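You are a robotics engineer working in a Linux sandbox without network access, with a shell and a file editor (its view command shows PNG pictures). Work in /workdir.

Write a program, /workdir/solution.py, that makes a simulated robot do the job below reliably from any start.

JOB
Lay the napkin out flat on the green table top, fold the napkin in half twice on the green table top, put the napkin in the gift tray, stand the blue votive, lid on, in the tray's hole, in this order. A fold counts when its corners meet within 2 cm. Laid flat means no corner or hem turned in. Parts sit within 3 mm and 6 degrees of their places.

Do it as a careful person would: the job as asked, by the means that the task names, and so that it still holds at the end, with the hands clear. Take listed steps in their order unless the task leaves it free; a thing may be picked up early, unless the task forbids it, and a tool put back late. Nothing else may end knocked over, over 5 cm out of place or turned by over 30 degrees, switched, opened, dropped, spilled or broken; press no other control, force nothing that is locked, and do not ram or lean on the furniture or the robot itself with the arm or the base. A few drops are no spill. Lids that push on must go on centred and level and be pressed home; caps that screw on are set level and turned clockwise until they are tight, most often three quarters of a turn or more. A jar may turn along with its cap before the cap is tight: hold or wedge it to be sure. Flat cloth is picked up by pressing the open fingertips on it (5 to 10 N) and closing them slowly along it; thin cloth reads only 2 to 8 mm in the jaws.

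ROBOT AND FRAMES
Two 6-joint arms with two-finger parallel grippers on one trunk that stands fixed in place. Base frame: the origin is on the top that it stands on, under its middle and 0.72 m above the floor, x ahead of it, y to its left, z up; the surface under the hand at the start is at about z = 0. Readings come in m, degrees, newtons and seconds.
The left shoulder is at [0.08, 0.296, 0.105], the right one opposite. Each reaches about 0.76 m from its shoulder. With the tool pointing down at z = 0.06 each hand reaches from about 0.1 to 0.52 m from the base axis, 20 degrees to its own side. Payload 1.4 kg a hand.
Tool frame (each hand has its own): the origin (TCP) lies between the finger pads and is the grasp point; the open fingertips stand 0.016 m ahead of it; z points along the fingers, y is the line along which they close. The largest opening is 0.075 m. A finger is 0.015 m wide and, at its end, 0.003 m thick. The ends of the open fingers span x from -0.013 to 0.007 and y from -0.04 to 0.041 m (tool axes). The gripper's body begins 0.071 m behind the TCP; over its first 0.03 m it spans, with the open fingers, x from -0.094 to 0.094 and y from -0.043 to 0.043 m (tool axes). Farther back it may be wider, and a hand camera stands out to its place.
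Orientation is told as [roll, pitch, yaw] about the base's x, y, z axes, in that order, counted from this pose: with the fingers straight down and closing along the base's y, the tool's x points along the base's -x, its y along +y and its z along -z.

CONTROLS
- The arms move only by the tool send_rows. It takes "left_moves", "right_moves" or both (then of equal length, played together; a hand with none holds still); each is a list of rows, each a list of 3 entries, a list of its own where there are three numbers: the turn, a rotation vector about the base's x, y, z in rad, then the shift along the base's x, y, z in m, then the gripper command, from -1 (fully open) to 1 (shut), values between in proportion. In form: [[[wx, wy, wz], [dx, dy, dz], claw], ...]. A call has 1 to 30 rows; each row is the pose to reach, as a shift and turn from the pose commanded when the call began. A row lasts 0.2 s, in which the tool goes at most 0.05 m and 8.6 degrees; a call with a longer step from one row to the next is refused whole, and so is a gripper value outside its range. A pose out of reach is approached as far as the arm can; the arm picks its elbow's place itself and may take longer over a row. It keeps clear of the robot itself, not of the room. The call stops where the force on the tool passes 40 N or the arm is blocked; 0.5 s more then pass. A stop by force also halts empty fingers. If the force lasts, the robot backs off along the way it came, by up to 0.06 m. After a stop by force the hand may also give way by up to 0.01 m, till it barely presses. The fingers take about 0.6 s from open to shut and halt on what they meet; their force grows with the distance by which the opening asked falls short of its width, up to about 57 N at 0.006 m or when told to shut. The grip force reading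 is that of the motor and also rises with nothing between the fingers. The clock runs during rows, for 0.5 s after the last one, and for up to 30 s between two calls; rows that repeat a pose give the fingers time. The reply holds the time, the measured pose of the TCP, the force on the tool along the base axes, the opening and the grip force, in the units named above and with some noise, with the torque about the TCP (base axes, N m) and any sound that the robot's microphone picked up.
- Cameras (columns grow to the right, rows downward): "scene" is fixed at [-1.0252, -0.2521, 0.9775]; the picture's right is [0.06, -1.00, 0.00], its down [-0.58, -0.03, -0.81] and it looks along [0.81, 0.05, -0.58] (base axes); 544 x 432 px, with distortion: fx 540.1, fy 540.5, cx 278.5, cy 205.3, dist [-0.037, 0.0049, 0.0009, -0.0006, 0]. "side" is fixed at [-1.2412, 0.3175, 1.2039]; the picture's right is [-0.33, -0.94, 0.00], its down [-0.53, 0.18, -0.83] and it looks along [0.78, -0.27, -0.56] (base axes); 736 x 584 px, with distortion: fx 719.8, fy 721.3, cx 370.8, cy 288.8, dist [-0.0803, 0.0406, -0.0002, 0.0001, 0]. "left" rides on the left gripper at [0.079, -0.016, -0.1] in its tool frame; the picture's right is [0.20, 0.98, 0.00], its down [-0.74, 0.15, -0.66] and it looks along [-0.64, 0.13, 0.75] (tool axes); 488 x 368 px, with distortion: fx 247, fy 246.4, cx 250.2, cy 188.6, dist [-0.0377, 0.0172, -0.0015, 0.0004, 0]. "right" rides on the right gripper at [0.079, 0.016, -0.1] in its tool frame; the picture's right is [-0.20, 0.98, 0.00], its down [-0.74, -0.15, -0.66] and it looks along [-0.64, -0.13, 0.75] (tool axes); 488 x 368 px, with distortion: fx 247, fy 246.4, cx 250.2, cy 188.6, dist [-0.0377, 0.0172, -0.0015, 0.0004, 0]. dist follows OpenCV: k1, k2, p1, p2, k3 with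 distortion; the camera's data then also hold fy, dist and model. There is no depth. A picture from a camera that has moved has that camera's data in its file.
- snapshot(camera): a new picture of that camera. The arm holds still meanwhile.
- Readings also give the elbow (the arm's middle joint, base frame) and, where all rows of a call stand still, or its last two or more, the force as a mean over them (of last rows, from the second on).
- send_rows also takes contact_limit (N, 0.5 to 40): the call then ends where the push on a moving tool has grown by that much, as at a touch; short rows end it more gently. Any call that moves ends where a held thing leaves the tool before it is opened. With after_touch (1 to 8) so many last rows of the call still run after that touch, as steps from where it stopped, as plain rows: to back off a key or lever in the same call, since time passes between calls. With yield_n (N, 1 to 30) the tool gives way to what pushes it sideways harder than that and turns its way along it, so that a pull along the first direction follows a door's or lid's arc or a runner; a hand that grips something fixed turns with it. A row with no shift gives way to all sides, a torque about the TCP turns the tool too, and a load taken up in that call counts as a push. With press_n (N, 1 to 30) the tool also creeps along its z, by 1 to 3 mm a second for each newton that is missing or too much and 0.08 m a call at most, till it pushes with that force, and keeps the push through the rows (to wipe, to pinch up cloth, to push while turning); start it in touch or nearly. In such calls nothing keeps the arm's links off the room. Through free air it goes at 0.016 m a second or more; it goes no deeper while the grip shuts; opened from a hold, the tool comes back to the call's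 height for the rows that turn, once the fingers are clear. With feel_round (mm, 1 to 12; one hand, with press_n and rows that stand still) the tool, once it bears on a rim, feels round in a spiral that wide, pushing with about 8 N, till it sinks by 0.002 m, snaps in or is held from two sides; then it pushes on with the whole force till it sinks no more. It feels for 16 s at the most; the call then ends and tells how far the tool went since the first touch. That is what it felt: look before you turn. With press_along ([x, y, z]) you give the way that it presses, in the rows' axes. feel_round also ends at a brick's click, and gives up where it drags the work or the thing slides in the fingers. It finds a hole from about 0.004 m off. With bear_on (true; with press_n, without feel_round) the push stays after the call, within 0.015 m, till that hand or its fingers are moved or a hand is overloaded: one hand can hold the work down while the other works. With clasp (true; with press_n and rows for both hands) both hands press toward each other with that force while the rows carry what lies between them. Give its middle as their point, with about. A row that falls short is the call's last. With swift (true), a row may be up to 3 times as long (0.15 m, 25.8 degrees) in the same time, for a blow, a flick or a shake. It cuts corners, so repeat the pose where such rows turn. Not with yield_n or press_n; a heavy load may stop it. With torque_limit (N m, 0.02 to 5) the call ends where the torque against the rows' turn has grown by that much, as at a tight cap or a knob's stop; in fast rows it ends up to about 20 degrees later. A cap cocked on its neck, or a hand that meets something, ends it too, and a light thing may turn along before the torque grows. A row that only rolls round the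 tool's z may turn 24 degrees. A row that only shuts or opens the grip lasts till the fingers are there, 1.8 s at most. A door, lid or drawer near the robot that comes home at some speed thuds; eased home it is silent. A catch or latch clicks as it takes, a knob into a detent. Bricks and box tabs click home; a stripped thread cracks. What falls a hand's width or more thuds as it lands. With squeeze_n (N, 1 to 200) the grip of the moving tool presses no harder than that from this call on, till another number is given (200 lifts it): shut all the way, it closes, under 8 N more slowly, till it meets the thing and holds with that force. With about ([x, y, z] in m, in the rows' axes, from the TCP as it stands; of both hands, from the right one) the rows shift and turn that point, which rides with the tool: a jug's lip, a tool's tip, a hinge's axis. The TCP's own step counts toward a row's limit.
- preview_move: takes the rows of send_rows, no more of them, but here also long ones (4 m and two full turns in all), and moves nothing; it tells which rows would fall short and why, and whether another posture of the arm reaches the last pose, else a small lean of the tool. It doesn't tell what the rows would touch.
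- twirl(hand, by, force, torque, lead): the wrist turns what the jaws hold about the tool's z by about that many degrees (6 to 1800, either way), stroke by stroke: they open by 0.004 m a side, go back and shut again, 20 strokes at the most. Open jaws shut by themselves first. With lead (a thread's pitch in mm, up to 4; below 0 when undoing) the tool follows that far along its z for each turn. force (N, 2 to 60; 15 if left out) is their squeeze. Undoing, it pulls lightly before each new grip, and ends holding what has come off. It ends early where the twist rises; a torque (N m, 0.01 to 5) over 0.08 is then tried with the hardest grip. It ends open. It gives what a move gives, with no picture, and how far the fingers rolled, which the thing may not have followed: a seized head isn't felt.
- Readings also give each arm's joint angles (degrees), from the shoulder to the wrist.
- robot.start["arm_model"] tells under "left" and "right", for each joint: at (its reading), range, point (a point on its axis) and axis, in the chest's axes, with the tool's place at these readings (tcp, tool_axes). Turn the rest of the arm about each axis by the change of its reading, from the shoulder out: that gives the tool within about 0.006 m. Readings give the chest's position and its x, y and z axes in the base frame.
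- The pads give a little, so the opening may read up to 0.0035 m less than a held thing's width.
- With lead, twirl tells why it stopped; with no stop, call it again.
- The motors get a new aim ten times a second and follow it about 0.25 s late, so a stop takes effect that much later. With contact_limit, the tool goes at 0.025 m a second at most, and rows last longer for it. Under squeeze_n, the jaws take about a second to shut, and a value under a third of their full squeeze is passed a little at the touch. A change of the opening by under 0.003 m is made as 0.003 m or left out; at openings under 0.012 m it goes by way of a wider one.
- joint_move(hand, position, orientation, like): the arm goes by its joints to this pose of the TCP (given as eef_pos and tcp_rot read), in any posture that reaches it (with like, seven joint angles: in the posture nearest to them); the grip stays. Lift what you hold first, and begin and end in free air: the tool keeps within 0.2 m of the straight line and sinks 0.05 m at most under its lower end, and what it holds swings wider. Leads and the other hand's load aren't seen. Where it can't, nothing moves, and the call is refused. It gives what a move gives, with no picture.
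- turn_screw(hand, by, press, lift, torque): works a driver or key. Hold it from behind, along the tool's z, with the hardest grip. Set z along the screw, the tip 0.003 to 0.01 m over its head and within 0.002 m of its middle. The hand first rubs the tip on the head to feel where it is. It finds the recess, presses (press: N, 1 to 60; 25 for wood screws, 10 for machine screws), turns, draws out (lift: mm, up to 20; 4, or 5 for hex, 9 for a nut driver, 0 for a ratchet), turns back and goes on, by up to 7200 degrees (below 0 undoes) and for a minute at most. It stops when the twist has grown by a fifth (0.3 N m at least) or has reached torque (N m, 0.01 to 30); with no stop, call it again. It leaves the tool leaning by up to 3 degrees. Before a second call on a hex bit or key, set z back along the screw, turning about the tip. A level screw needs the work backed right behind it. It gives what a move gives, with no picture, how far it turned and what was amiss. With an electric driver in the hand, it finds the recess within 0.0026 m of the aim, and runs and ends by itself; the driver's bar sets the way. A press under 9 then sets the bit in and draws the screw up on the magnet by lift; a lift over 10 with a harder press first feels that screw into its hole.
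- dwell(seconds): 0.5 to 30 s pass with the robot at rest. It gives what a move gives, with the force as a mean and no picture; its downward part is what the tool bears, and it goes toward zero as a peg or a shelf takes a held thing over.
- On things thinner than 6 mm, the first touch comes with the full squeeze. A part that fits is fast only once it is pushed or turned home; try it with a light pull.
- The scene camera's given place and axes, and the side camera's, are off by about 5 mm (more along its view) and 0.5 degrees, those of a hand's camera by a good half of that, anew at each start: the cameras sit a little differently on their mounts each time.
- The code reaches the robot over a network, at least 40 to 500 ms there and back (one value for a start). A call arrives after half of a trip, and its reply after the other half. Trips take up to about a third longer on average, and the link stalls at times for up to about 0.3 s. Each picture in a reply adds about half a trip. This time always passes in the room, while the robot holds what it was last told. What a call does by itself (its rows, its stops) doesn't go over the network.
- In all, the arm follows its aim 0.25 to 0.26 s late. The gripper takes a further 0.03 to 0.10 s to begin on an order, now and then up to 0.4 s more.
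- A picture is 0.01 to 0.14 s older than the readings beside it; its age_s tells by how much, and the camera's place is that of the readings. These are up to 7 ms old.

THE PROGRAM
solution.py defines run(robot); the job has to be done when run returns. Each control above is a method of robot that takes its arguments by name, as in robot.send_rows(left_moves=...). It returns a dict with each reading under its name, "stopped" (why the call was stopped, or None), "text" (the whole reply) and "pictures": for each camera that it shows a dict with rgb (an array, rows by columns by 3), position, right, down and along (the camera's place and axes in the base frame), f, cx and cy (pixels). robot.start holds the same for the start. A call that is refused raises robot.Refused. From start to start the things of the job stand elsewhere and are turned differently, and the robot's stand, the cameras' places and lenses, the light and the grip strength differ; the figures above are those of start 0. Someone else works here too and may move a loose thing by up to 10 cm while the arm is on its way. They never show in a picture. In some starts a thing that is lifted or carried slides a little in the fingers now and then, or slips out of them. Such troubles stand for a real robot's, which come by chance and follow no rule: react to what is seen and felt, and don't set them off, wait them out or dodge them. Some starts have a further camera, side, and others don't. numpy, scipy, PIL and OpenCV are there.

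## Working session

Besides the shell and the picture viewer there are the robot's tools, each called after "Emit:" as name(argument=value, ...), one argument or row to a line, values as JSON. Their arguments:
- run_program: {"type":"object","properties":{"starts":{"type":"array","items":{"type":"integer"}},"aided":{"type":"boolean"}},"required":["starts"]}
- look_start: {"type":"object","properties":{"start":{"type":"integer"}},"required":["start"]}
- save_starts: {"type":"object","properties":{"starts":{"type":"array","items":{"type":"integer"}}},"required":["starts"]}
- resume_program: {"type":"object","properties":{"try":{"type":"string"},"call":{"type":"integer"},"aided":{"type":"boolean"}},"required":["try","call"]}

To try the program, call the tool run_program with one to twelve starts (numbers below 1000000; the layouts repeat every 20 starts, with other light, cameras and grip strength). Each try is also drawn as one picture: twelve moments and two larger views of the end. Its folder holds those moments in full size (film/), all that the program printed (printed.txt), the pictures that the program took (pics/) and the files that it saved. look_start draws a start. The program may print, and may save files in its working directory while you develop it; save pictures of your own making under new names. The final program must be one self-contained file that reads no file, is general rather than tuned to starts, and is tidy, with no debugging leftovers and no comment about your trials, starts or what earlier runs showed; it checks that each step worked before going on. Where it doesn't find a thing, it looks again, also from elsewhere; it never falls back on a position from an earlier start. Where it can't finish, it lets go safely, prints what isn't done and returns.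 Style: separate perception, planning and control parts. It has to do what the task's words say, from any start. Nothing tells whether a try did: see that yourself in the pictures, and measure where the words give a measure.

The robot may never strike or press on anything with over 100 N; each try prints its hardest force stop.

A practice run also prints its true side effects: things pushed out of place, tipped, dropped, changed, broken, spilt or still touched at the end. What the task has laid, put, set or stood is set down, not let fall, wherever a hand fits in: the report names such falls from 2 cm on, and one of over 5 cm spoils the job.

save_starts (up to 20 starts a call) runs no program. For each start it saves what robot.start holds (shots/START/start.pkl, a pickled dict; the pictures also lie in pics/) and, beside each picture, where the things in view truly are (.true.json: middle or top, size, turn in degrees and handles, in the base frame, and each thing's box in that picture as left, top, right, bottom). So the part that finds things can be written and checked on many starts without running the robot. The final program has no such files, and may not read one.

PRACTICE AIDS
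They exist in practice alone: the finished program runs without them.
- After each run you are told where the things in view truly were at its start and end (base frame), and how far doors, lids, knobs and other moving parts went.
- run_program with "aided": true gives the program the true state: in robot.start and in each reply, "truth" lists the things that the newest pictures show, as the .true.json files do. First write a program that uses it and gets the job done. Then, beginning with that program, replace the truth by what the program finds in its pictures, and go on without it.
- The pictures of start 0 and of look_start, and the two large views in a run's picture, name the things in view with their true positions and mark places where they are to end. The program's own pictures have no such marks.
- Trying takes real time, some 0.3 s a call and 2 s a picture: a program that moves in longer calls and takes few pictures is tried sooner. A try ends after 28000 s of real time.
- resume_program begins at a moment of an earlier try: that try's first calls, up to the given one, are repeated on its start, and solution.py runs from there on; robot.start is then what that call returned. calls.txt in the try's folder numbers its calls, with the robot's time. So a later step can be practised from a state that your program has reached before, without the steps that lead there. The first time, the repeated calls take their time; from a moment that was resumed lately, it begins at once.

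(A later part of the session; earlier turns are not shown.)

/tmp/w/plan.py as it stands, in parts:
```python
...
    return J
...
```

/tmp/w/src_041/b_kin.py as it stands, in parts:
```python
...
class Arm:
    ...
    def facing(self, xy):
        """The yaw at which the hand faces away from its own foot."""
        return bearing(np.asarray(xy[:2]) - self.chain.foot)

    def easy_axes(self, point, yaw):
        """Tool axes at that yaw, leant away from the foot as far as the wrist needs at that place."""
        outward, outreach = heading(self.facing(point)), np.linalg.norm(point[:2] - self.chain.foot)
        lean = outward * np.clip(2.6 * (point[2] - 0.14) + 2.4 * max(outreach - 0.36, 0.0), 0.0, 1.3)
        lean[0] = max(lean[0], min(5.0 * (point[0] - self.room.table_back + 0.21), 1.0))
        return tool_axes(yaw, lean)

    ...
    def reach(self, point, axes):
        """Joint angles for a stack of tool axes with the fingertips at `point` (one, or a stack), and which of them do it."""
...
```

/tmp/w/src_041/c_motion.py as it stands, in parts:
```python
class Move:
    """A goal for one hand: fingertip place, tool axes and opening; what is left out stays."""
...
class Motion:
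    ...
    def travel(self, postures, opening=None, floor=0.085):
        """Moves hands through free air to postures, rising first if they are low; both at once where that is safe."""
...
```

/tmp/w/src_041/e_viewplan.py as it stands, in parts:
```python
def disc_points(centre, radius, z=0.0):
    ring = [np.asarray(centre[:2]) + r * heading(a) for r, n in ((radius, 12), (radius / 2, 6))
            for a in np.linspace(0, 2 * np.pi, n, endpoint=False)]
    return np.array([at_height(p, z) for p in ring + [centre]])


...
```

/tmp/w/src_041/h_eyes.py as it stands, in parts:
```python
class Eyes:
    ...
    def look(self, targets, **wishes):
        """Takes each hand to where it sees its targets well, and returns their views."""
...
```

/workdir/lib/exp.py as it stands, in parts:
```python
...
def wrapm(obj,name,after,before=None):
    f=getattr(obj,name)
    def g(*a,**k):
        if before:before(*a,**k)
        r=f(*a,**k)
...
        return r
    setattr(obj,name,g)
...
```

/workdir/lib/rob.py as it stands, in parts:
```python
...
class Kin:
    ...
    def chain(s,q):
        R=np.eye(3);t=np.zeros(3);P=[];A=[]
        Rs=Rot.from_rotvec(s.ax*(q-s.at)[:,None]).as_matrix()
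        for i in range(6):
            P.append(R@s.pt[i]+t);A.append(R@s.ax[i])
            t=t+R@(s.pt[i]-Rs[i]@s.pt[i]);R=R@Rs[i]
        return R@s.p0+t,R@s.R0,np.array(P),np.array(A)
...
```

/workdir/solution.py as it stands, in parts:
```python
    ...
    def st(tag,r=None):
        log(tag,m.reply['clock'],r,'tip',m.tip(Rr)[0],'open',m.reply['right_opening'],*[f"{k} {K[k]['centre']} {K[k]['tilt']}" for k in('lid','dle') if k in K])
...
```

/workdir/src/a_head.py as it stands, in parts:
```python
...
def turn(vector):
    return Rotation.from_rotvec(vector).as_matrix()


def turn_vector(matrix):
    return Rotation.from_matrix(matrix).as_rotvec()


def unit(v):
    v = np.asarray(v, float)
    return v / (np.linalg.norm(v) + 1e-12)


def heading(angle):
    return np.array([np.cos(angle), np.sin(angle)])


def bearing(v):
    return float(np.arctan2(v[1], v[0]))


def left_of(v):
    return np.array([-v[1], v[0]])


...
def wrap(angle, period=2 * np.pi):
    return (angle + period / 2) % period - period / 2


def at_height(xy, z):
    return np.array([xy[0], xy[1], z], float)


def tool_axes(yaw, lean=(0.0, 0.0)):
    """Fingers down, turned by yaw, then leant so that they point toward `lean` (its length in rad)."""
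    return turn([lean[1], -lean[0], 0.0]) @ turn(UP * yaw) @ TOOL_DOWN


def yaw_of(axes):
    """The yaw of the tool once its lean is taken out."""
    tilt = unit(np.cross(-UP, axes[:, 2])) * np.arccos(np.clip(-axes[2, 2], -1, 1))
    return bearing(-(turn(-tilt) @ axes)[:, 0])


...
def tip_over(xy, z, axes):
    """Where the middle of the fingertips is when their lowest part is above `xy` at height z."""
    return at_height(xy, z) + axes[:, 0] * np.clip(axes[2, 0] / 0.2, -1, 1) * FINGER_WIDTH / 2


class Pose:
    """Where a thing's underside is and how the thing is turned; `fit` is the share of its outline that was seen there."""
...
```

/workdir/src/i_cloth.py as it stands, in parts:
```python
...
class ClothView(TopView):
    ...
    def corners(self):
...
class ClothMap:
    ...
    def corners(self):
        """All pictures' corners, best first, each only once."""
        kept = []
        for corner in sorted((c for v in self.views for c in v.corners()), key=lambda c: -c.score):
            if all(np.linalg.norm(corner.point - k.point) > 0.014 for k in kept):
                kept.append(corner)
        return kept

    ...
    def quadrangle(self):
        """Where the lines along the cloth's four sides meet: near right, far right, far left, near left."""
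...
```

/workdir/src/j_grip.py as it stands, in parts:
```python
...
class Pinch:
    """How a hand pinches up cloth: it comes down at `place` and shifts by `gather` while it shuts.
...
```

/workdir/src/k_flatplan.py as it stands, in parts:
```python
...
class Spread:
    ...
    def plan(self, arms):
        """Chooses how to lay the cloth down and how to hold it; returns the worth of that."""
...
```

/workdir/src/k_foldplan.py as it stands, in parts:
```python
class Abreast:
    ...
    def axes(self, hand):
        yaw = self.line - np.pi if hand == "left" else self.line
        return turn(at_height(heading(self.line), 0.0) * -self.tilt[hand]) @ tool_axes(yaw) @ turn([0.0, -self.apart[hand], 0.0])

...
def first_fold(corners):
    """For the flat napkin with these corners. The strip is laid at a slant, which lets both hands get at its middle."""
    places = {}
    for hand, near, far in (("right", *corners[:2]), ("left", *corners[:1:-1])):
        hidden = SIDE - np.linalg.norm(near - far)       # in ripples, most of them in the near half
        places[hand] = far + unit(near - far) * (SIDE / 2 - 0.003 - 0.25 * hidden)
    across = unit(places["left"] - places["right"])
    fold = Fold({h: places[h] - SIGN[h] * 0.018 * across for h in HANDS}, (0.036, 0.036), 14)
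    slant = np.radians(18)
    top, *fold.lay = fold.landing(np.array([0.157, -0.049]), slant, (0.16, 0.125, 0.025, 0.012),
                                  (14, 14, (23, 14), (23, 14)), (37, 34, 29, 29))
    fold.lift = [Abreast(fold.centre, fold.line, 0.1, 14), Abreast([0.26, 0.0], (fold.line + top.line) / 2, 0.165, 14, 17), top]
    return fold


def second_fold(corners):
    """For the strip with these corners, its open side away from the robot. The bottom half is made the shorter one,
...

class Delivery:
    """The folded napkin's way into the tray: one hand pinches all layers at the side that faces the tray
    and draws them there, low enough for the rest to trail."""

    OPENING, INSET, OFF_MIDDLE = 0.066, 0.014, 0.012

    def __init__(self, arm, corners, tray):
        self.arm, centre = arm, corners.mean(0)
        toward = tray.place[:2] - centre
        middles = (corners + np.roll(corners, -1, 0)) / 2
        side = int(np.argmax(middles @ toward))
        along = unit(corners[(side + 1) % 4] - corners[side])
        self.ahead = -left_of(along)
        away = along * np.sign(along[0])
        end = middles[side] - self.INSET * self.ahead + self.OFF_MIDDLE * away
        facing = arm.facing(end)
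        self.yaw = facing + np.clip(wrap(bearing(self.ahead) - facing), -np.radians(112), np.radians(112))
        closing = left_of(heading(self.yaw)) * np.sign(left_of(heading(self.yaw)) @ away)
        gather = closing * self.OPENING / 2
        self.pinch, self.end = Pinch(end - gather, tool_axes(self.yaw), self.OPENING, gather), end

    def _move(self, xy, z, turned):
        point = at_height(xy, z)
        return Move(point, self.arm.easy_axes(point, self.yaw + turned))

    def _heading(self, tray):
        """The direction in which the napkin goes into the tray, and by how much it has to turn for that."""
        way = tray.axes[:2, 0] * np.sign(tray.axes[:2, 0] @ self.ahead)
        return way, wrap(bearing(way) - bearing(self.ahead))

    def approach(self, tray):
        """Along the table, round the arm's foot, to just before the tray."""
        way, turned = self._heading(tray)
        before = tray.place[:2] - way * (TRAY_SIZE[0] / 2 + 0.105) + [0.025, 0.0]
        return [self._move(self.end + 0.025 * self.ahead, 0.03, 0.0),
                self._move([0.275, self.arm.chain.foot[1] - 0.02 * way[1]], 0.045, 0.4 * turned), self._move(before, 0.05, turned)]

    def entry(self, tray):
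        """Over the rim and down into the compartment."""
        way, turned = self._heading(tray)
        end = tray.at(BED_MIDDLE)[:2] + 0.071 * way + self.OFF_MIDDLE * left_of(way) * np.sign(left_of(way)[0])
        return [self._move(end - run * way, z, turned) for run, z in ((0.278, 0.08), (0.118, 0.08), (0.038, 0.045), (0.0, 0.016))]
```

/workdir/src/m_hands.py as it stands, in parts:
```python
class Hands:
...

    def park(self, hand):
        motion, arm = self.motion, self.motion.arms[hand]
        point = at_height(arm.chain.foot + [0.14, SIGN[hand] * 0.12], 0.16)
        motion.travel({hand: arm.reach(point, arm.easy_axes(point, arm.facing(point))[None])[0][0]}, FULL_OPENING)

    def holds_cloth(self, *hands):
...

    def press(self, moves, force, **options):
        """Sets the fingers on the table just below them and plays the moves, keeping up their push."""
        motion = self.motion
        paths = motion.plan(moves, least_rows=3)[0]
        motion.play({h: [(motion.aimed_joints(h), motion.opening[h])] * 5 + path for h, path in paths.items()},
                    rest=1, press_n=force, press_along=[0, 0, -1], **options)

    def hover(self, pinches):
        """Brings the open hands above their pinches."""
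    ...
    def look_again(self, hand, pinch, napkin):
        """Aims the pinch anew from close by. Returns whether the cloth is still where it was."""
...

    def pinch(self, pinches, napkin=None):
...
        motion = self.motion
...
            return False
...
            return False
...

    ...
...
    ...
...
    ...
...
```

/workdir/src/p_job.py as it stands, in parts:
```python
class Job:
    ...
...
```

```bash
        """Pinches up the cloth; returns whether all the hands hold it. With a map of the napkin they look first."""
        motion = self.motion
        if not self.hover(pinches) or napkin and not all(self.look_again(h, p, napkin) for h, p in pinches.items()):
            return False
        if motion.go({h: [Move(tip_over(p.place, z, p.axes), p.axes, p.opening) for z in (0.02, 0.006)] for h, p in pinches.items()},
                     speed=0.12, least_rows=2):
            return False
        self.press({h: [Move(motion.aim(h)[0] + at_height(p.gather, 0.0) * share, opening=p.opening * (1 - share))
                        for share in (0.5, 1.0)] for h, p in pinches.items()}, self.PINCH_PRESS, squeeze_n=self.SQUEEZE)
        return self.holds_cloth(*pinches)

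    def unpinch(self, pinches, wider=0.014):
        """Undoes pinches on the table, the fingers wiping the cloth back to where they took it from."""
        motion = self.motion
        self.press({h: [Move(motion.aim(h)[0] - at_height(p.gather, 0.0) * share * (1 + wider / p.opening),
                             opening=(p.opening + wider) * share) for share in (0.4, 0.7, 1.0)] for h, p in pinches.items()},
                   self.RELEASE_PRESS)

    def put_down(self, pinches):
        """Lowers whatever the hands hold to the table and lets go."""
        motion = self.motion
        shut = {h: p for h, p in pinches.items() if motion.opening[h] < 0.02}
        if shut and all(motion.aim(h)[0][2] < 0.02 for h in shut):
            return self.unpinch(shut, wider=0.004)
        for hand in sorted(shut, key=self.holds_cloth):
            point, axes = motion.aim(hand)
            if self.holds_cloth(hand):
                motion.go({hand: self.easy_move(hand, [np.clip(point[0] - point[2], 0.14, 0.28), point[1], 0.012], yaw_of(axes))})
            motion.go({hand: Move(opening=Hold.OPENING)}, least_rows=3)
            self.park(hand)

    def streak(self, hand, pinch, napkin):
        """Hangs the cloth from one pinch and draws it out across the middle of the table."""
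        motion, sign = self.motion, SIGN[hand]
        self.park(OTHER[hand])
        if self.pinch({hand: pinch}, napkin):
            point, axes = motion.aim(hand)
            way = [at_height(point, 0.12)] + [[0.22, sign * y, z] for y, z in ((-0.14, 0.4), (0.0, 0.2), (0.13, 0.04), (0.17, 0.012))]
            if not motion.go({hand: [self.easy_move(hand, place, yaw_of(axes)) for place in way]}, speed=0.22):
                motion.go({hand: Move(opening=Hold.OPENING)}, least_rows=3)
                return True
        self.put_down({hand: pinch})
        return False

    def spread(self, spread, napkin):
        """Hangs the cloth from two pinches, draws it taut and lays it down."""
        if self.pinch(spread.carry.take, napkin) and self._hang_and_lay(spread):
            self.unpinch(spread.carry.lay)
            return True
        self.put_down(spread.carry.take)
        return False

    def _hang_and_lay(self, spread):
        motion, carry, trail = self.motion, spread.carry, heading(spread.lay.trail)
        points, yaws = {h: motion.aim(h)[0] for h in HANDS}, {h: yaw_of(motion.aim(h)[1]) for h in HANDS}
        ends = {h: p.place + p.gather for h, p in carry.lay.items()}
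        taken, laid = (points["left"] - points["right"])[:2], ends["left"] - ends["right"]
        middle, end = (points["left"] + points["right"])[:2] / 2, (ends["left"] + ends["right"]) / 2
        widest = np.linalg.norm(laid) - 0.002
        gap = max(widest - (spread.widest - spread.width), min(np.linalg.norm(taken), widest))
        swing = wrap(bearing(laid) - bearing(taken))

        def both(centre, z, gap, done=1.0):
            """The hands that share of the way through their turn; one that would be too far swings round the other."""
            across = gap * heading(bearing(taken) + done * swing)
            places = {h: centre + SIGN[h] * across / 2 for h in HANDS}
            near, far = sorted(HANDS, key=lambda h: places[h][0])
            places[near][0] = np.clip(places[near][0], 0.07, self.FARTHEST)
            ahead = min(abs(across[0]), self.FARTHEST - places[near][0])
            places[far] = places[near] + [ahead, SIGN[far] * np.sign(across[1]) * np.sqrt(gap ** 2 - ahead ** 2)]
            back = wrap(bearing(places["left"] - places["right"]) - bearing(across))
            return {h: self.easy_move(h, at_height(places[h], z), yaws[h] + done * carry.turns[h] + back) for h in HANDS}

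        over, top = np.array([0.21, end[1] + 0.15 * trail[1]]), 0.3 if spread.lay is SQUARE_LAY else 0.34
        first_gap = min(np.linalg.norm(taken), gap)
        if not self.through([{h: Move(points[h] + UP * 0.04) for h in HANDS}, both((2 * middle + over) / 3, 0.15, first_gap, 0.35),
                             both((middle + 2 * over) / 3, 0.24, (first_gap + gap) / 2, 0.7), both(over, top, gap)], speed=0.2):
            return False
        if gap < widest - 0.004:
            taut = not self.through([both(over, top, widest)], contact_limit=7)
            gap = min(np.linalg.norm(motion.tip("left")[0] - motion.tip("right")[0]) - 0.008, widest) if taut else widest
        lowest = {h: Move(tip_over(end + SIGN[h] * gap / 2 * unit(laid), 0.008, p.axes), p.axes) for h, p in carry.lay.items()}
        low = {h: Move(move.point + at_height(0.009 * trail, 0.008), move.axes) for h, move in lowest.items()}
        return (self.through([both(end + 0.304 * trail, top - 0.017, gap)], speed=0.15, rest=3) and self.through(
            [both(end + 0.254 * trail, 0.24, gap), both(end + 0.044 * trail, 0.035, gap), low, lowest], speed=0.15))

    def clamps(self, hand):
        """Whether the fingers clamp all layers; they bite again if they have stopped on the loop."""
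        motion = self.motion
        for _ in range(2):
            opening = motion.reading(hand, "opening")
            if opening > self.TIGHT:
                motion.go({hand: [Move(opening=opening + 0.004), Move(opening=0.0)]}, least_rows=2)
        return self.THINNEST < motion.reading(hand, "opening") <= self.TIGHT

    def pinch_in_turn(self, fold, napkin):
        """For pinches too close for two upright hands: the right hand goes first, then leans out of the way."""
        left, right = fold.pinches["left"], fold.pinches["right"]
        aside = Pinch(left.place + [-0.04, 0.22], left.axes, left.opening)
        if not (self.hover({"left": aside}) and self.pinch({"right": right}, napkin) and self.clamps("right")):
            return False
        leaning = Abreast(fold.centre, fold.line + np.radians(15), 0.0, 50).axes("right")
        self.motion.go({"right": Move(at_height(self.motion.aim("right")[0], 0.014), leaning)})
        return self.pinch({"left": left})

    def fold(self, fold, napkin):
        """Makes the fold; returns whether the cloth was held till it lay on the table."""
        motion = self.motion
        close = np.linalg.norm(fold.pinches["left"].place - fold.pinches["right"].place) < 0.2
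        if (self.pinch_in_turn(fold, napkin) if close else self.pinch(fold.pinches, napkin)) and all(map(self.clamps, HANDS)):
            gap = np.linalg.norm((motion.tip("left")[0] - motion.tip("right")[0])[:2]) + 0.006
            lift, lay = ([{h: stage.move(h, gap) for h in HANDS} for stage in stages] for stages in (fold.lift, fold.lay))
            if self.through(lift, speed=0.13, rest=2) and self.through(lay, speed=0.15):
                back = at_height(-0.012 * heading(fold.trail), 0.0)
                motion.go({h: Move(motion.aim(h)[0] + back, opening=0.025) for h in HANDS}, least_rows=4)
                outward = left_of(heading(fold.trail)) * (0.03 if close else 0.0)
                motion.go({h: Move(motion.aim(h)[0] + back + at_height(SIGN[h] * outward, 0.06)) for h in HANDS})
                return True
        self.put_down(fold.pinches)
        return False

    def deliver(self, hand, delivery, napkin, tray, find_tray):
        """Draws the folded napkin into the tray, which `find_tray` finds again on the way."""
        motion = self.motion
        if self.pinch({hand: delivery.pinch}, napkin) and not motion.go({hand: delivery.approach(tray)}, speed=0.15, rest=1):
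            tray = find_tray()
            if self.holds_cloth(hand) and not motion.go({hand: delivery.entry(tray)}, speed=0.15):
                turned = yaw_of(motion.aim(hand)[1]) - delivery.yaw
                gather = turn(UP * turned)[:2, :2] @ delivery.pinch.gather
                self.unpinch({hand: Pinch(motion.aim(hand)[0], None, delivery.OPENING, gather)}, wider=0.004)
                return True
        self.put_down({hand: delivery.pinch})
        return False
E
cat > src/p_job.py <<'E'
class Job:
    """The steps of the job, each checked by looking."""

    ROUNDS, TRIES = 6, 4

    def __init__(self, motion, eyes):
        self.motion, self.eyes = motion, eyes
        self.hands, self.parts = Hands(motion, eyes), Parts(motion, eyes)
        self.tray = self.votive = self.lid = None

    def survey(self, region):
        """Looks at the napkin, which is expected in that region, until its whole outline has been seen."""
        napkin = ClothMap([0.2, 0.0], 0.4, self.eyes.open_table)
        middle = region[:, 1].mean()
        targets = {h: region[SIGN[h] * (region[:, 1] - middle) > -0.03] for h in HANDS}
        for count in range(4):
            for view in self.eyes.look(targets):
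                napkin.add(view)
            rim = napkin.unseen_rim()
            if napkin.area < 0.004:
                targets = {h: disc_points([0.2, SIGN[h] * (0.1 + 0.08 * count)], 0.22) for h in HANDS}
            elif len(rim) < 60:
                break
            else:
                labels = ndimage.label(np.histogram2d(*rim[:, :2].T, bins=4)[0])[0]
                targets = {self.parts.nearest_hand(np.median(rim, axis=0)): rim[::len(rim) // 24]}
        if napkin.area < 0.004:
            raise Unfinished("the napkin was not found")
        return napkin

    def survey_anew(self):
        scene = ClothView(self.eyes.picture("scene"), [0.2, 0.0], 0.4, self.eyes.open_table, z=0.02)
        return self.survey(disc_points(np.median(scene.points[scene.cloth], axis=0) if scene.area > 0.002 else [0.2, 0.0], 0.17))

    @staticmethod
    def lies_flat(napkin):
        box = napkin.quadrangle()
        sides = np.linalg.norm(box - np.roll(box, 1, 0), axis=1)
        corners = [c.point for c in napkin.corners() if c.score > 0.15]
        return (napkin.area > 0.92 * SIDE ** 2 and np.all(np.abs(sides - SIDE) < 0.016) and len(corners) >= 4
                and cdist(box, corners).min(1).max() < 0.016)

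    def flatten(self, napkin):
        missed = []
        for _ in range(self.ROUNDS):
            if self.lies_flat(napkin):
                break
            spread = best_spread(napkin, self.motion.arms, missed)
            streak = None if spread else best_streak(napkin, self.motion.arms, missed)
            if spread and self.hands.spread(spread, napkin):
                napkin, missed = self.survey(spread.region()), []
            elif streak and self.hands.streak(*streak, napkin):
                napkin, missed = self.survey(disc_points([0.22, 0.0], 0.2)), []
            elif spread or streak:
                missed += [hold.point for hold in spread.holds] if spread else [streak[1].place]
                napkin = self.survey_anew()
            else:
                raise Unfinished("the napkin is out of reach")
        return napkin

    def fold(self, plan, napkin):
        fold = plan(napkin.quadrangle())
        done = self.hands.fold(fold, napkin)
        end = fold.lay[-1]
        length = np.linalg.norm(fold.pinches["left"].place - fold.pinches["right"].place) + 0.06
        region = np.array([at_height(end.centre + a * length / 2 * heading(end.line) + b * heading(fold.trail), 0.0)
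                           for a in np.linspace(-1, 1, 5) for b in (-0.02, 0.07, 0.16)])
        return done, self.survey(region)

    def find_tray(self):
        self.tray = self.parts.search("tray", lambda view: view.tray(), 0.15, self.tray)[0]

    def see_tray(self, view):
        self.tray = view.tray(self.tray) or view.tray() or self.tray
        return self.tray

    def put_in_tray(self, napkin):
        self.find_tray()
        hand = self.parts.nearest_hand(self.tray.place)
        self.hands.park(OTHER[hand])
        delivery = Delivery(self.motion.arms[hand], napkin.quadrangle(), self.tray)
        return self.hands.deliver(hand, delivery, napkin, self.tray, lambda: self.see_tray(self.parts.see(hand)))

    def move_part(self, shape, pose, fin_yaw, target, clear, hover, force, home):
        """Takes the lid or the votive and seats it at the place that `target` tells, from a picture or from memory.
        Returns whether it has been let go there."""
        parts, hand = self.parts, self.parts.nearest_hand(pose.place)
        cost, q = part_grip(self.motion.arms[hand], shape, pose, fin_yaw)
        held = parts.take(hand, shape, pose, q) if np.isfinite(cost) else None
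        if held is None:
            return False
        for _ in range(3):
            if parts.carry(hand, shape, held, target(None), clear):
                held, place = parts.lower(hand, shape, held, target, [hover, hover])
                if place is not None and parts.seat(hand, held, place, force, home):
                    parts.let_go(hand, shape)
                    return True
            if not parts.holds(hand, shape):
                break
        parts.set_back(hand, shape, held, pose.place)
        return False

    def lid_seat(self, view):
        found = view and (view.round_thing_near(VOTIVE, self.votive) or view.round_thing(VOTIVE))
        self.votive = found or self.votive
        return self.votive.place + UP * LID_SEAT if found or not view else None

    def hole_floor(self, view):
        hole = view and view.hole(self.see_tray(view))
        return (hole.place if hole else self.tray.at(HOLE_MIDDLE)) + UP * (TRAY_FLOOR - HOLE_MIDDLE[2])

    def put_lid_on(self):
        parts = self.parts
        for _ in range(self.TRIES):
            self.votive = parts.search("votive", lambda view: view.round_thing(VOTIVE), 0.03, self.votive)[0]
            self.lid, view = parts.search("lid", lambda view: view.round_thing(LID), 0.03, self.lid)
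            if self.move_part(LID, self.lid, view.fin_yaw(self.lid), self.lid_seat, 0.088, 0.02, 10, -0.002):
                shut = parts.see(parts.nearest_hand(self.votive.place)).round_thing_near(SHUT_VOTIVE, self.votive)
                if shut:
                    self.votive = shut
                    return
        raise Unfinished("the lid is not on the votive")

    def stand_votive(self):
        parts = self.parts
        for _ in range(self.TRIES):
            self.find_tray()
            self.votive = parts.search("votive", lambda view: view.round_thing(SHUT_VOTIVE), 0.03, self.votive)[0]
            if self.move_part(SHUT_VOTIVE, self.votive, None, self.hole_floor, 0.058, 0.036, 6, 0.006):
                view = parts.see(parts.nearest_hand(self.tray.place))
                place = self.hole_floor(None)
                standing = view.round_thing_near(SHUT_VOTIVE, Pose(place))
                if standing and np.linalg.norm(standing.place - place) < 0.01:
                    return
        raise Unfinished("the votive does not stand in the tray's hole")
E
sed -i '/labels = ndimage.label(np.histogram2d/d' src/p_job.py
cat > lib/exp.py <<'E'
"""development wrappers: logging of every step"""
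from dev import *
import dev
L,Rr=HANDS
class Spy:
    def __init__(s,rb): s.rb=rb;s.start=rb.start;s.Refused=rb.Refused;s.n=0
    def __getattr__(s,k):
        f=getattr(s.rb,k)
        def g(**o):
            r=f(**o);s.n+=1
            st=r.get('stopped');short=[l for l in r.get('text','').split('\n') if 'short' in l or 'keep' in l or 'sound' in l.lower()]
            if (st and 'contact_limit' not in o) or short: log('   !',k,r.get('clock'),(st or '')[:160],[x[:200] for x in short])
            return r
        return g
def wrapm(obj,name,after,before=None):
    f=getattr(obj,name)
    def g(*a,**k):
        if before:before(*a,**k)
        r=f(*a,**k)
        if after:after(r,*a,**k)
        return r
    setattr(obj,name,g)
def mm(x):return (1000*np.asarray(x)).round().astype(int).tolist()
def spread_of(P): return round(1000*cdist(P[:,:2],P[:,:2]).max())
def fold_gaps(P):
    d=np.linalg.norm(P[:,:2]-np.roll(P,-1,0)[:,:2],axis=1);return mm(d[::2] if d[::2].sum()<d[1::2].sum() else d[1::2])
def setup(robot,resume=None):
    st=robot.start;spy=Spy(robot);m=Motion(spy,MODEL)
    if st['clock']>0:
        K=pickle.load(open(f'/workdir/runs/{resume}/calib.pkl','rb'))
        for h in HANDS:
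            o=m.reply[h+'_opening'];m.opening[h]=0 if o<.012 else o
        e=DevEyes.__new__(DevEyes);e.motion=m;e.shots=[];e.tag='';e.truth=st.get('truth');e.tints,room,e.calibration=K
        e.cameras=e.calibration.cameras;e.room=Room(room.table_back,[a.chain.foot for a in m.arms.values()])
        for h,a in e.calibration.arms.items():m.arms[h].offset,m.arms[h].base,m.arms[h].room=a.offset,a.base,e.room
        e.calibration.arms=m.arms
    else: e=DevEyes(m,st)
    J=Job(m,e);H=J.hands;P=J.parts;n=[0];clock=lambda:f"t{m.reply['clock']:.0f} #{spy.n}";K={};J.K=K;J.clock=clock
    def tr(r,c):
        for t in e.truth or []:
            if 'centre' in t:K[t['name'][-3:]]=t
    wrapm(e,'picture',tr)
    def pre(*a,**k): e.tag=f's{n[0]}';n[0]+=1
    def sv(M,*a,**k):
        pickle.dump((e.tints,e.room,e.calibration),open('calib.pkl','wb'));T=K.get('kin');cs=M.corners();out=[]
        for c in cs:
            t='-'
            if T:
                Q=np.array(T['own_corners']);G=c.eye+(Q-c.eye)*((c.eye[2]-.001)/(c.eye[2]-Q[:,2:]));d=np.linalg.norm(G[:,:2]-c.point,axis=1)
                if d.min()<.012:t=int(d.argmin())
            if c.score>.2 or t!='-':out.append(f"{c.score:.2f}{'W' if c.hem else 'O'}{c.hemmed_side}:{t}")
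        box=M.quadrangle()
        log('SURVEY',e.tag,clock(),'views',len(M.views),'area %.2f'%(M.area/SIDE**2),mm(np.linalg.norm(box-np.roll(box,-1,0),axis=1)),T and T['lies_open'],*out)
        if T:Q=np.array(T['own_corners']);log('    true',mm(Q),mm(np.linalg.norm(Q-np.roll(Q,-1,0),axis=1)),spread_of(Q))
        e.tag='close'
    wrapm(J,'survey',sv,pre)
    def pl(r,ps,*a):
        for h,p in ps.items():log('   pinch',h[0],clock(),mm(p.place),'lean %.0f yaw %.0f'%(np.degrees(np.arcsin(p.axes[2,0])),np.degrees(yaw_of(p.axes))),'tip',mm(m.tip(h)[0]),m.reply[h+'_opening'],'OK' if r else 'FAIL')
    wrapm(H,'pinch',pl)
    wrapm(H,'look_again',lambda r,h,*a:r or log('   moved',h));wrapm(H,'hover',lambda r,ps:r or log('   no hover'))
    def sp(s,*a):
        log('SPREAD',''.join('C' if x.corner else 'p' for x in s.holds),'promise %.2f width %.3f-%.3f trail %.0f cost %.2f'%(s.promise,s.width,s.widest,np.degrees(s.lay.trail),s.carry.cost),
            [mm(x.point) for x in s.holds],'askew',[round(np.degrees(wrap(yaw_of(s.carry.take[h].axes)+np.pi/2-x.line,np.pi))) for h,x in zip(s.lay.hands,s.holds)])
    wrapm(H,'spread',lambda r,*a:r or log(' spread FAILED',clock()),sp)
    wrapm(H,'streak',lambda r,*a:log(' streak done',r,clock()),lambda h,*a:log('STREAK',h))
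    wrapm(H,'fold',lambda r,*a:log(' fold done',r,clock()),lambda *a:log('FOLD',clock()))
    wrapm(H,'deliver',lambda r,*a:log(' deliver done',r,clock()),lambda *a:log('DELIVER',clock()))
    wrapm(H,'through',lambda r,st,**k:r or 'contact_limit' in k or log('   through failed',m.reply['left_opening'],m.reply['right_opening'],mm(m.tip(L)[0]),mm(m.tip(Rr)[0])))
    def gl(r,goals,*a,**k):
        if r and 'contact_limit' not in k:log('   go:',r[:60],{h[0]:mm(m.aim(h)[0]) for h in goals})
        if k.get('contact_limit')==7:log('   stretch',bool(r),mm(m.tip(L)[0]-m.tip(Rr)[0]),m.reply['left_force'],m.reply['right_force'])
    wrapm(m,'go',gl);wrapm(m,'travel',lambda r,h,*a,**k:r and log('   travel:',list(h),r[:60]))
    def st(tag,r=None):log('  ',tag,clock(),r,'tip',mm(m.tip(Rr)[0]),m.reply['right_opening'],*[f"{k} {mm(K[k]['centre'])} {K[k]['tilt']}" for k in('lid','dle') if k in K])
    wrapm(P,'search',lambda r,name,*a:st('found '+name,mm(r[0].place)),lambda name,*a:setattr(e,'tag','find'+name[0]))
    wrapm(P,'take',lambda r,*a:st('took',r and mm(r.place)),lambda *a:setattr(e,'tag','take'))
    wrapm(P,'carry',lambda r,*a:r or st('carry failed'))
    wrapm(P,'lower',lambda r,*a:st('lowered',(mm(r[0].place),None if r[1] is None else mm(r[1]))),lambda *a:setattr(e,'tag','lower'))
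    wrapm(P,'seat',lambda r,h,held,place,*a:st('seated',(r,mm(P.height(h,held)-place[2]))),lambda *a:setattr(e,'tag','seat'))
    wrapm(P,'set_back',lambda r,*a:st('set back'))
    return J
E
sed -i '/^def spread_of/d' lib/x.py
cat > /tmp/w/plan.py <<'E'
"""plans on saved surveys, played on the kinematic fake"""
import sys;sys.path.insert(0,'/workdir/lib')
import os;os.chdir('/tmp/w')
from x import *
from fake import *
from cview import FE
def fresh(n=0):
    F=Fake(n);J=setup(F);verbose(J.motion);J.eyes.calibration.fit=lambda:None;J.eyes.calibration.KEPT=999;J.eyes.room.table_back=.448
    for a in J.motion.arms.values():a.offset*=0;a.base*=0
    J.hands.look_again=lambda *a:True
    return J
def maps(run):
    S=load_shots(run);tags=[]
    for s in S:
        if s['tag'] not in tags and s['tag'][:1]=='s' and s['tag'][1:].isdigit():tags.append(s['tag'])
    for t in tags:
        M=ClothMap([.2,0],.4,FE.open_table)
        for s in S:
            if s['tag']==t:M.add(view_of(s))
        yield t,M
if __name__=='__main__':
    open('log.txt','w')
    for run in sys.argv[1:]:
        for t,M in maps(run):
            J=fresh();t0=time.time();sp=best_spread(M,J.motion.arms,[]);log('==',run,t,'area %.2f'%(M.area/SIDE**2),'plan %.1fs'%(time.time()-t0))
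            if sp:J.hands.spread(sp,M)
            else:log('none')
    print(''.join(l for l in open('log.txt') if 'OK' not in l))
E
timeout 550 python /tmp/w/plan.py 013_start0 013_start2 013_start5 2>&1 | cut -c1-200
```

```text
MISS 0.004
== 013_start0 s0 area 0.24 plan 0.8s
SPREAD pp promise 0.33 width 0.250-0.342 trail 180 cost 4.14 [[116, -200], [142, 49]] askew [0, -15]
   stretch True [-14, 230, 0] [-1.3, 0.4, -1.0] [-1.3, 0.4, -1.5]
== 013_start0 s1 area 0.42 plan 1.1s
SPREAD Cp promise 0.73 width 0.200-0.200 trail 180 cost 3.21 [[275, 18], [121, 146]] askew [0, -60]
== 013_start0 s2 area 0.52 plan 0.8s
SPREAD pC promise 0.62 width 0.230-0.230 trail -15 cost 5.86 [[134, -113], [365, -106]] askew [-75, -45]
== 013_start0 s3 area 0.68 plan 1.0s
SPREAD Cp promise 0.39 width 0.200-0.200 trail 55 cost 1.69 [[74, 153], [87, -47]] askew [-15, -15]
== 013_start0 s4 area 0.62 plan 1.1s
SPREAD Cp promise 0.45 width 0.200-0.200 trail 55 cost 3.17 [[39, -162], [239, -168]] askew [0, 45]
== 013_start2 s0 area 0.23 plan 1.0s
SPREAD pp promise 0.33 width 0.253-0.342 trail 180 cost 3.54 [[134, -149], [114, 103]] askew [0, -15]
   stretch True [-11, 230, 0] [-1.3, 0.4, -1.0] [-1.3, 0.4, -1.5]
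== 013_start2 s1 area 0.38 plan 2.0s
SPREAD pC promise 0.78 width 0.200-0.200 trail 180 cost 3.74 [[121, -120], [257, 27]] askew [60, 0]
== 013_start2 s2 area 0.77 plan 1.9s
SPREAD pC promise 0.87 width 0.200-0.200 trail -55 cost 2.09 [[79, 62], [99, -138]] askew [15, 15]
== 013_start2 s3 area 0.72 plan 1.8s
SPREAD Cp promise 0.87 width 0.200-0.200 trail 55 cost 2.25 [[94, -136], [295, -125]] askew [-30, -30]
== 013_start2 s4 area 0.77 plan 1.7s
SPREAD Cp promise 0.49 width 0.200-0.200 trail 55 cost 1.49 [[75, -110], [275, -113]] askew [0, 45]
== 013_start5 s0 area 0.24 plan 1.0s
SPREAD pp promise 0.34 width 0.284-0.342 trail 180 cost 2.88 [[200, -236], [180, 47]] askew [15, -15]
   stretch True [7, 232, 0] [-1.3, 0.4, -1.0] [-1.3, 0.4, -1.5]
== 013_start5 s1 area 0.24 plan 1.2s
SPREAD pp promise 0.33 width 0.267-0.342 trail 180 cost 2.84 [[206, -222], [185, 44]] askew [15, -15]
   stretch True [5, 232, 0] [-1.3, 0.4, -1.0] [-1.3, 0.4, -1.5]
== 013_start5 s2 area 0.30 plan 0.6s
SPREAD pp promise 0.34 width 0.312-0.342 trail 180 cost 2.76 [[205, -332], [179, 14]] askew [-15, -15]
== 013_start5 s3 area 0.52 plan 2.5s
SPREAD Cp promise 0.76 width 0.200-0.200 trail 55 cost 3.04 [[65, 110], [64, -91]] askew [30, -15]
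== 013_start5 s4 area 0.50 plan 0.2s
SPREAD CC promise 1.25 width 0.312-0.312 trail 0 cost 6.04 [[343, -18], [68, 93]] askew [60, 0]
```

```bash
cd /workdir && cat > /tmp/w/plan2.py <<'E'
import sys;sys.path.insert(0,'/tmp/w')
from plan import *
open('log.txt','w')
J=fresh();m,H=J.motion,J.hands
def rect(c,a,l,w):return np.array([np.array(c)+sx*w/2*heading(a)+sy*l/2*heading(a+np.pi/2) for sx,sy in((-1,-1),(1,-1),(1,1),(-1,1))])
def th(r,st,**k):
    log('   at',*[f"{h[0]} {mm(m.aim(h)[0])} dev {np.degrees(np.linalg.norm(turn_vector(st[-1][h].axes@m.aim(h)[1].T))):.0f}" for h in HANDS])
wrapm(H,'through',th)
for da in (0,.08,-.08):
    H.fold(first_fold(rect([.22,0],da,.31,.305)),True)
    J.eyes.look({h:disc_points([.22,SIGN[h]*.08],.1) for h in HANDS})
    H.fold(second_fold(rect([.222,-.028],R(18)+da,.312,.157)),True)
    J.eyes.look({h:disc_points([.22,SIGN[h]*.08],.1) for h in HANDS})
    tray=Pose([.21,-.67,0],turn(UP*np.pi/2));H.park(L)
    d=Delivery(m.arms[Rr],rect([.215,.01],da,.16,.158),tray);H.deliver(Rr,d,True,tray,lambda:(log('  before',m.aim(Rr)[0],np.degrees(yaw_of(m.aim(Rr)[1]))),tray)[1]);log(m.aim(Rr)[0],np.degrees(yaw_of(m.aim(Rr)[1])),m.aim(Rr)[1][:,2])
    J.eyes.look({h:disc_points([.22,SIGN[h]*.08],.1) for h in HANDS})
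print(open('log.txt').read())
E
timeout 550 python /tmp/w/plan2.py 2>&1 | cut -c1-200
```

```text
FOLD t0 #0
   pinch l t8 #3 [221, 137] lean -14 yaw -90 tip [221, 130, 8] 0.0015 OK
   pinch r t8 #3 [221, -137] lean -14 yaw 90 tip [221, -130, 8] 0.0015 OK
   at l [278, 130, 160] dev 0 r [360, -123, 160] dev 2
   at l [116, 77, 12] dev 20 r [198, -175, 12] dev 5
 fold done True t18 #7
FOLD t23 #10
   no hover
 fold done False t23 #10
DELIVER t32 #14
   pinch r t38 #17 [200, -74] lean 0 yaw -56 tip [227, -56, 6] 0.0015 OK
  before [ 0.235 -0.42   0.05 ] -56.40483698160044
 deliver done True t49 #20
[ 0.193 -0.798  0.016] -55.960345068728856 [ 0.067 -0.198 -0.978]
FOLD t58 #24
   pinch l t68 #27 [210, 137] lean -14 yaw -85 tip [211, 129, 8] 0.0015 OK
   pinch r t68 #27 [232, -136] lean -14 yaw 95 tip [232, -129, 8] 0.0015 OK
   at l [278, 130, 160] dev 0 r [360, -123, 160] dev 4
   at l [116, 77, 12] dev 20 r [198, -175, 12] dev 5
 fold done True t77 #31
FOLD t83 #34
   no hover
 fold done False t83 #34
DELIVER t90 #38
   pinch r t97 #41 [205, -73] lean 0 yaw -57 tip [232, -55, 6] 0.0015 OK
  before [ 0.235 -0.42   0.05 ] -61.68806686634038
 deliver done True t108 #44
[ 0.191 -0.795  0.016] -61.41128183072941 [ 0.064 -0.19  -0.98 ]
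FOLD t114 #47
   pinch l t124 #50 [232, 136] lean -14 yaw -95 tip [232, 129, 8] 0.0015 OK
   pinch r t124 #50 [210, -137] lean -14 yaw 85 tip [211, -129, 8] 0.0015 OK
   at l [278, 130, 160] dev 0 r [360, -123, 160] dev 4
   at l [116, 77, 12] dev 20 r [198, -175, 12] dev 5
 fold done True t133 #54
FOLD t139 #57
   no hover
 fold done False t139 #57
DELIVER t147 #61
   pinch r t153 #64 [194, -75] lean 0 yaw -56 tip [222, -57, 6] 0.0015 OK
  before [ 0.235 -0.42   0.05 ] -51.04434504495293
 deliver done True t164 #67
[ 0.195 -0.8    0.016] -50.42601010156468 [ 0.069 -0.203 -0.977]
```

```bash
cd /workdir && python - <<'E'
p='src/k_foldplan.py';s=open(p).read()
s=s[:s.index("class Delivery:")]+'''class Delivery:
    """The folded napkin's way into the tray. One hand draws it by the side that faces the tray, low enough for the
    rest to trail: first by pressing on it (`slide`), till the wrist can keep its turn all the way, then in a pinch."""

    OPENING, INSET, OFF_MIDDLE = 0.06, 0.014, 0.012

    def __init__(self, arm, corners, tray):
        self.arm = arm
        middles = (corners + np.roll(corners, -1, 0)) / 2
        side = int(np.argmax(middles @ (tray.place[:2] - corners.mean(0))))
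        along = unit(corners[(side + 1) % 4] - corners[side])
        ahead, away = -left_of(along), along * np.sign(along[0])
        self.yaw, self.start = bearing(ahead), middles[side] - self.INSET * ahead
        gather = away * self.OPENING / 2
        self.pinch = Pinch(self.start + self.OFF_MIDDLE * away - gather, tool_axes(self.yaw), self.OPENING, gather)
        self.slide = None
        if abs(wrap(self.yaw - arm.facing(self.pinch.place))) > np.radians(112):
            way = self._way(tray)
            self.slide = Pinch(self.start, tool_axes(self.yaw + np.pi), self.OPENING)
            self.slide_end = Move(at_height(arm.chain.foot + [0.19, 0.0] - 0.025 * way, 0.0), tool_axes(bearing(-way)))

    def _way(self, tray):
        """The direction in which the napkin goes into the tray."""
        return tray.axes[:2, 0] * np.sign(tray.axes[:2, 0] @ heading(self.yaw))

    def _move(self, xy, z, way):
        outreach = np.linalg.norm(xy - self.arm.chain.foot)
        return Move(at_height(xy, z), tool_axes(bearing(way), way * 2.4 * max(outreach - 0.4, 0.0)))

    def _end(self, tray):
        way = self._way(tray)
        return tray.at(BED_MIDDLE)[:2] + 0.071 * way + self.OFF_MIDDLE * left_of(way) * np.sign(left_of(way)[0]), way

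    def approach(self, tray):
        """Along the table to just before the tray."""
        end, way = self._end(tray)
        first = self.pinch.place + self.pinch.gather + 0.025 * heading(self.yaw)
        return [self._move(first, 0.03, heading(self.yaw)), self._move(end - 0.36 * way + [0.02, 0.0], 0.05, way)]

    def entry(self, tray):
        """Over the rim and down into the compartment."""
        end, way = self._end(tray)
        return [self._move(end - run * way, z, way) for run, z in ((0.278, 0.08), (0.118, 0.08), (0.038, 0.045), (0.0, 0.016))]
'''
s=s.replace("(14, 14, (23, 14), (23, 14)), (37, 34, 29, 29))","(14, 14, (23, 14), (23, 14)), (37, 34, (18, 29), (14, 29)))")
open(p,'w').write(s)
p='src/m_hands.py';s=open(p).read()
s=s.replace('''    def park(self, hand):
        motion, arm = self.motion, self.motion.arms[hand]
        point = at_height(arm.chain.foot + [0.14, SIGN[hand] * 0.12], 0.16)
        motion.travel({hand: arm.reach(point, arm.easy_axes(point, arm.facing(point))[None])[0][0]}, FULL_OPENING)
''','''    def park(self, hand, aside=0.12, roll=0.0):
        """Takes the hand out of the other one's way, to that far outside its own foot."""
        motion, arm = self.motion, self.motion.arms[hand]
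        point = at_height(arm.chain.foot + [0.15, SIGN[hand] * aside], 0.15)
        motion.travel({hand: arm.reach(point, arm.easy_axes(point, arm.facing(point) + roll)[None])[0][0]}, FULL_OPENING)
''')
s=s.replace('''        aside = Pinch(left.place + [-0.04, 0.22], left.axes, left.opening)
        if not (self.hover({"left": aside}) and self.pinch({"right": right}, napkin) and self.clamps("right")):
''','''        self.park("left", aside=-0.1, roll=-1.3)
        if not (self.pinch({"right": right}, napkin) and self.clamps("right")):
''')
s=s.replace('''    def pinch(self, pinches, napkin=None):
        """Pinches up the cloth; returns whether all the hands hold it. With a map of the napkin they look first."""
        motion = self.motion
        if not self.hover(pinches) or napkin and not all(self.look_again(h, p, napkin) for h, p in pinches.items()):
            return False
        if motion.go({h: [Move(tip_over(p.place, z, p.axes), p.axes, p.opening) for z in (0.02, 0.006)] for h, p in pinches.items()},
                     speed=0.12, least_rows=2):
            return False
''','''    def come_down(self, pinches, napkin):
        """Brings the open fingers down onto the cloth. With a map of the napkin, the hands look first."""
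        if not self.hover(pinches) or napkin and not all(self.look_again(h, p, napkin) for h, p in pinches.items()):
            return False
        return not self.motion.go({h: [Move(tip_over(p.place, z, p.axes), p.axes, p.opening) for z in (0.02, 0.006)]
                                   for h, p in pinches.items()}, speed=0.12, least_rows=2)

    def pinch(self, pinches, napkin=None):
        """Pinches up the cloth; returns whether all the hands hold it."""
        motion = self.motion
        if not self.come_down(pinches, napkin):
            return False
''')
s=s.replace('''    def deliver(self, hand''','''    def slide(self, hand, delivery, napkin):
        """Draws the folded napkin along the table under the fingertips."""
        if self.come_down({hand: delivery.slide}, napkin):
            end = delivery.slide_end
            self.press({hand: Move(at_height(end.point, self.motion.aim(hand)[0][2]), end.axes)}, self.RELEASE_PRESS, speed=0.07)

    def deliver(self, hand''')
s=s.replace('''    def press(self, moves, force, **options):''','''    def press(self, moves, force, speed=0.18, **options):''').replace("motion.plan(moves, least_rows=3)[0]","motion.plan(moves, speed, least_rows=3)[0]")
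open(p,'w').write(s)
p='src/p_job.py';s=open(p).read()
s=s.replace('''        delivery = Delivery(self.motion.arms[hand], napkin.quadrangle(), self.tray)
        return self.hands''','''        delivery = Delivery(self.motion.arms[hand], napkin.quadrangle(), self.tray)
        if delivery.slide:
            self.hands.slide(hand, delivery, napkin)
            napkin = self.survey(disc_points(delivery.slide_end.point[:2] - 0.065 * heading(delivery.yaw), 0.12))
            self.hands.park(OTHER[hand])
            delivery = Delivery(self.motion.arms[hand], napkin.quadrangle(), self.tray)
        return self.hands''')
open(p,'w').write(s)
p='/tmp/w/plan2.py';s=open(p).read()
s=s.replace("d=Delivery(m.arms[Rr],rect([.215,.01],da,.16,.158),tray);","d=Delivery(m.arms[Rr],rect([.215,.01],da,.16,.158),tray);H.slide(Rr,d,True);log('slid',m.aim(Rr)[0]);d=Delivery(m.arms[Rr],rect([.25,-.21],da,.16,.158),tray);log(d.slide);")
open(p,'w').write(s)
E
timeout 550 python /tmp/w/plan2.py 2>&1 | cut -c1-200
```

```text
FOLD t0 #0
   pinch l t8 #3 [221, 137] lean -14 yaw -90 tip [221, 130, 8] 0.0015 OK
   pinch r t8 #3 [221, -137] lean -14 yaw 90 tip [221, -130, 8] 0.0015 OK
   at l [278, 130, 160] dev 0 r [360, -123, 160] dev 2
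   at l [116, 77, 12] dev 8 r [198, -175, 12] dev 5
 fold done True t17 #7
FOLD t22 #10
   pinch r t35 #14 [160, -45] lean 0 yaw 20 tip [160, -45, 6] 0.0015 OK
   pinch l t44 #18 [265, -7] lean 0 yaw -160 tip [265, -7, 6] 0.0015 OK
   at l [335, 59, 170] dev 0 r [335, -59, 170] dev 0
   at l [165, 59, 14] dev 0 r [165, -59, 14] dev 0
 fold done True t54 #22
slid [ 0.25  -0.275  0.006]
None
DELIVER t77 #30
   pinch r t88 #33 [232, -276] lean 0 yaw -90 tip [262, -276, 6] 0.0015 OK
  before [ 0.242 -0.418  0.05 ] -90.00022434166969
 deliver done True t98 #36
[ 0.19  -0.778  0.016] -90.00005312700678 [-0.    -0.248 -0.969]
FOLD t103 #39
   pinch l t113 #42 [210, 137] lean -14 yaw -85 tip [211, 129, 8] 0.0015 OK
   pinch r t113 #42 [232, -136] lean -14 yaw 95 tip [232, -129, 8] 0.0015 OK
   at l [278, 130, 160] dev 0 r [360, -123, 160] dev 4
   at l [116, 77, 12] dev 8 r [198, -175, 12] dev 5
 fold done True t122 #46
FOLD t127 #49
   pinch r t138 #53 [161, -50] lean 0 yaw 25 tip [161, -50, 6] 0.0015 OK
   pinch l t147 #57 [263, -3] lean 0 yaw -155 tip [263, -3, 6] 0.0015 OK
   at l [335, 59, 170] dev 0 r [335, -59, 170] dev 0
   at l [165, 59, 14] dev 0 r [165, -59, 14] dev 0
 fold done True t157 #61
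slid [ 0.25  -0.275  0.006]
None
DELIVER t181 #69
   pinch r t192 #72 [237, -277] lean 0 yaw -85 tip [267, -275, 6] 0.0015 OK
  before [ 0.242 -0.418  0.05 ] -90.0002173558634
 deliver done True t201 #75
[ 0.19  -0.778  0.016] -90.00005312700681 [-0.    -0.248 -0.969]
FOLD t206 #78
   pinch l t216 #81 [232, 136] lean -14 yaw -95 tip [232, 129, 8] 0.0015 OK
   pinch r t216 #81 [210, -137] lean -14 yaw 85 tip [211, -129, 8] 0.0015 OK
   at l [278, 130, 160] dev 0 r [360, -123, 160] dev 4
   at l [116, 77, 12] dev 8 r [198, -175, 12] dev 5
 fold done True t225 #85
FOLD t230 #88
   pinch r t241 #92 [159, -40] lean 0 yaw 15 tip [159, -40, 6] 0.0015 OK
   pinch l t250 #96 [267, -10] lean 0 yaw -165 tip [267, -10, 6] 0.0015 OK
   at l [335, 59, 170] dev 0 r [335, -59, 170] dev 0
   at l [165, 59, 14] dev 0 r [165, -59, 14] dev 0
 fold done True t260 #100
slid [ 0.25  -0.275  0.006]
None
DELIVER t284 #108
   pinch r t295 #111 [227, -274] lean 0 yaw -95 tip [257, -277, 6] 0.0015 OK
  before [ 0.242 -0.418  0.05 ] -90.00028050123875
 deliver done True t304 #114
[ 0.19  -0.778  0.016] -90.0000531270068 [-0.    -0.248 -0.969]
```

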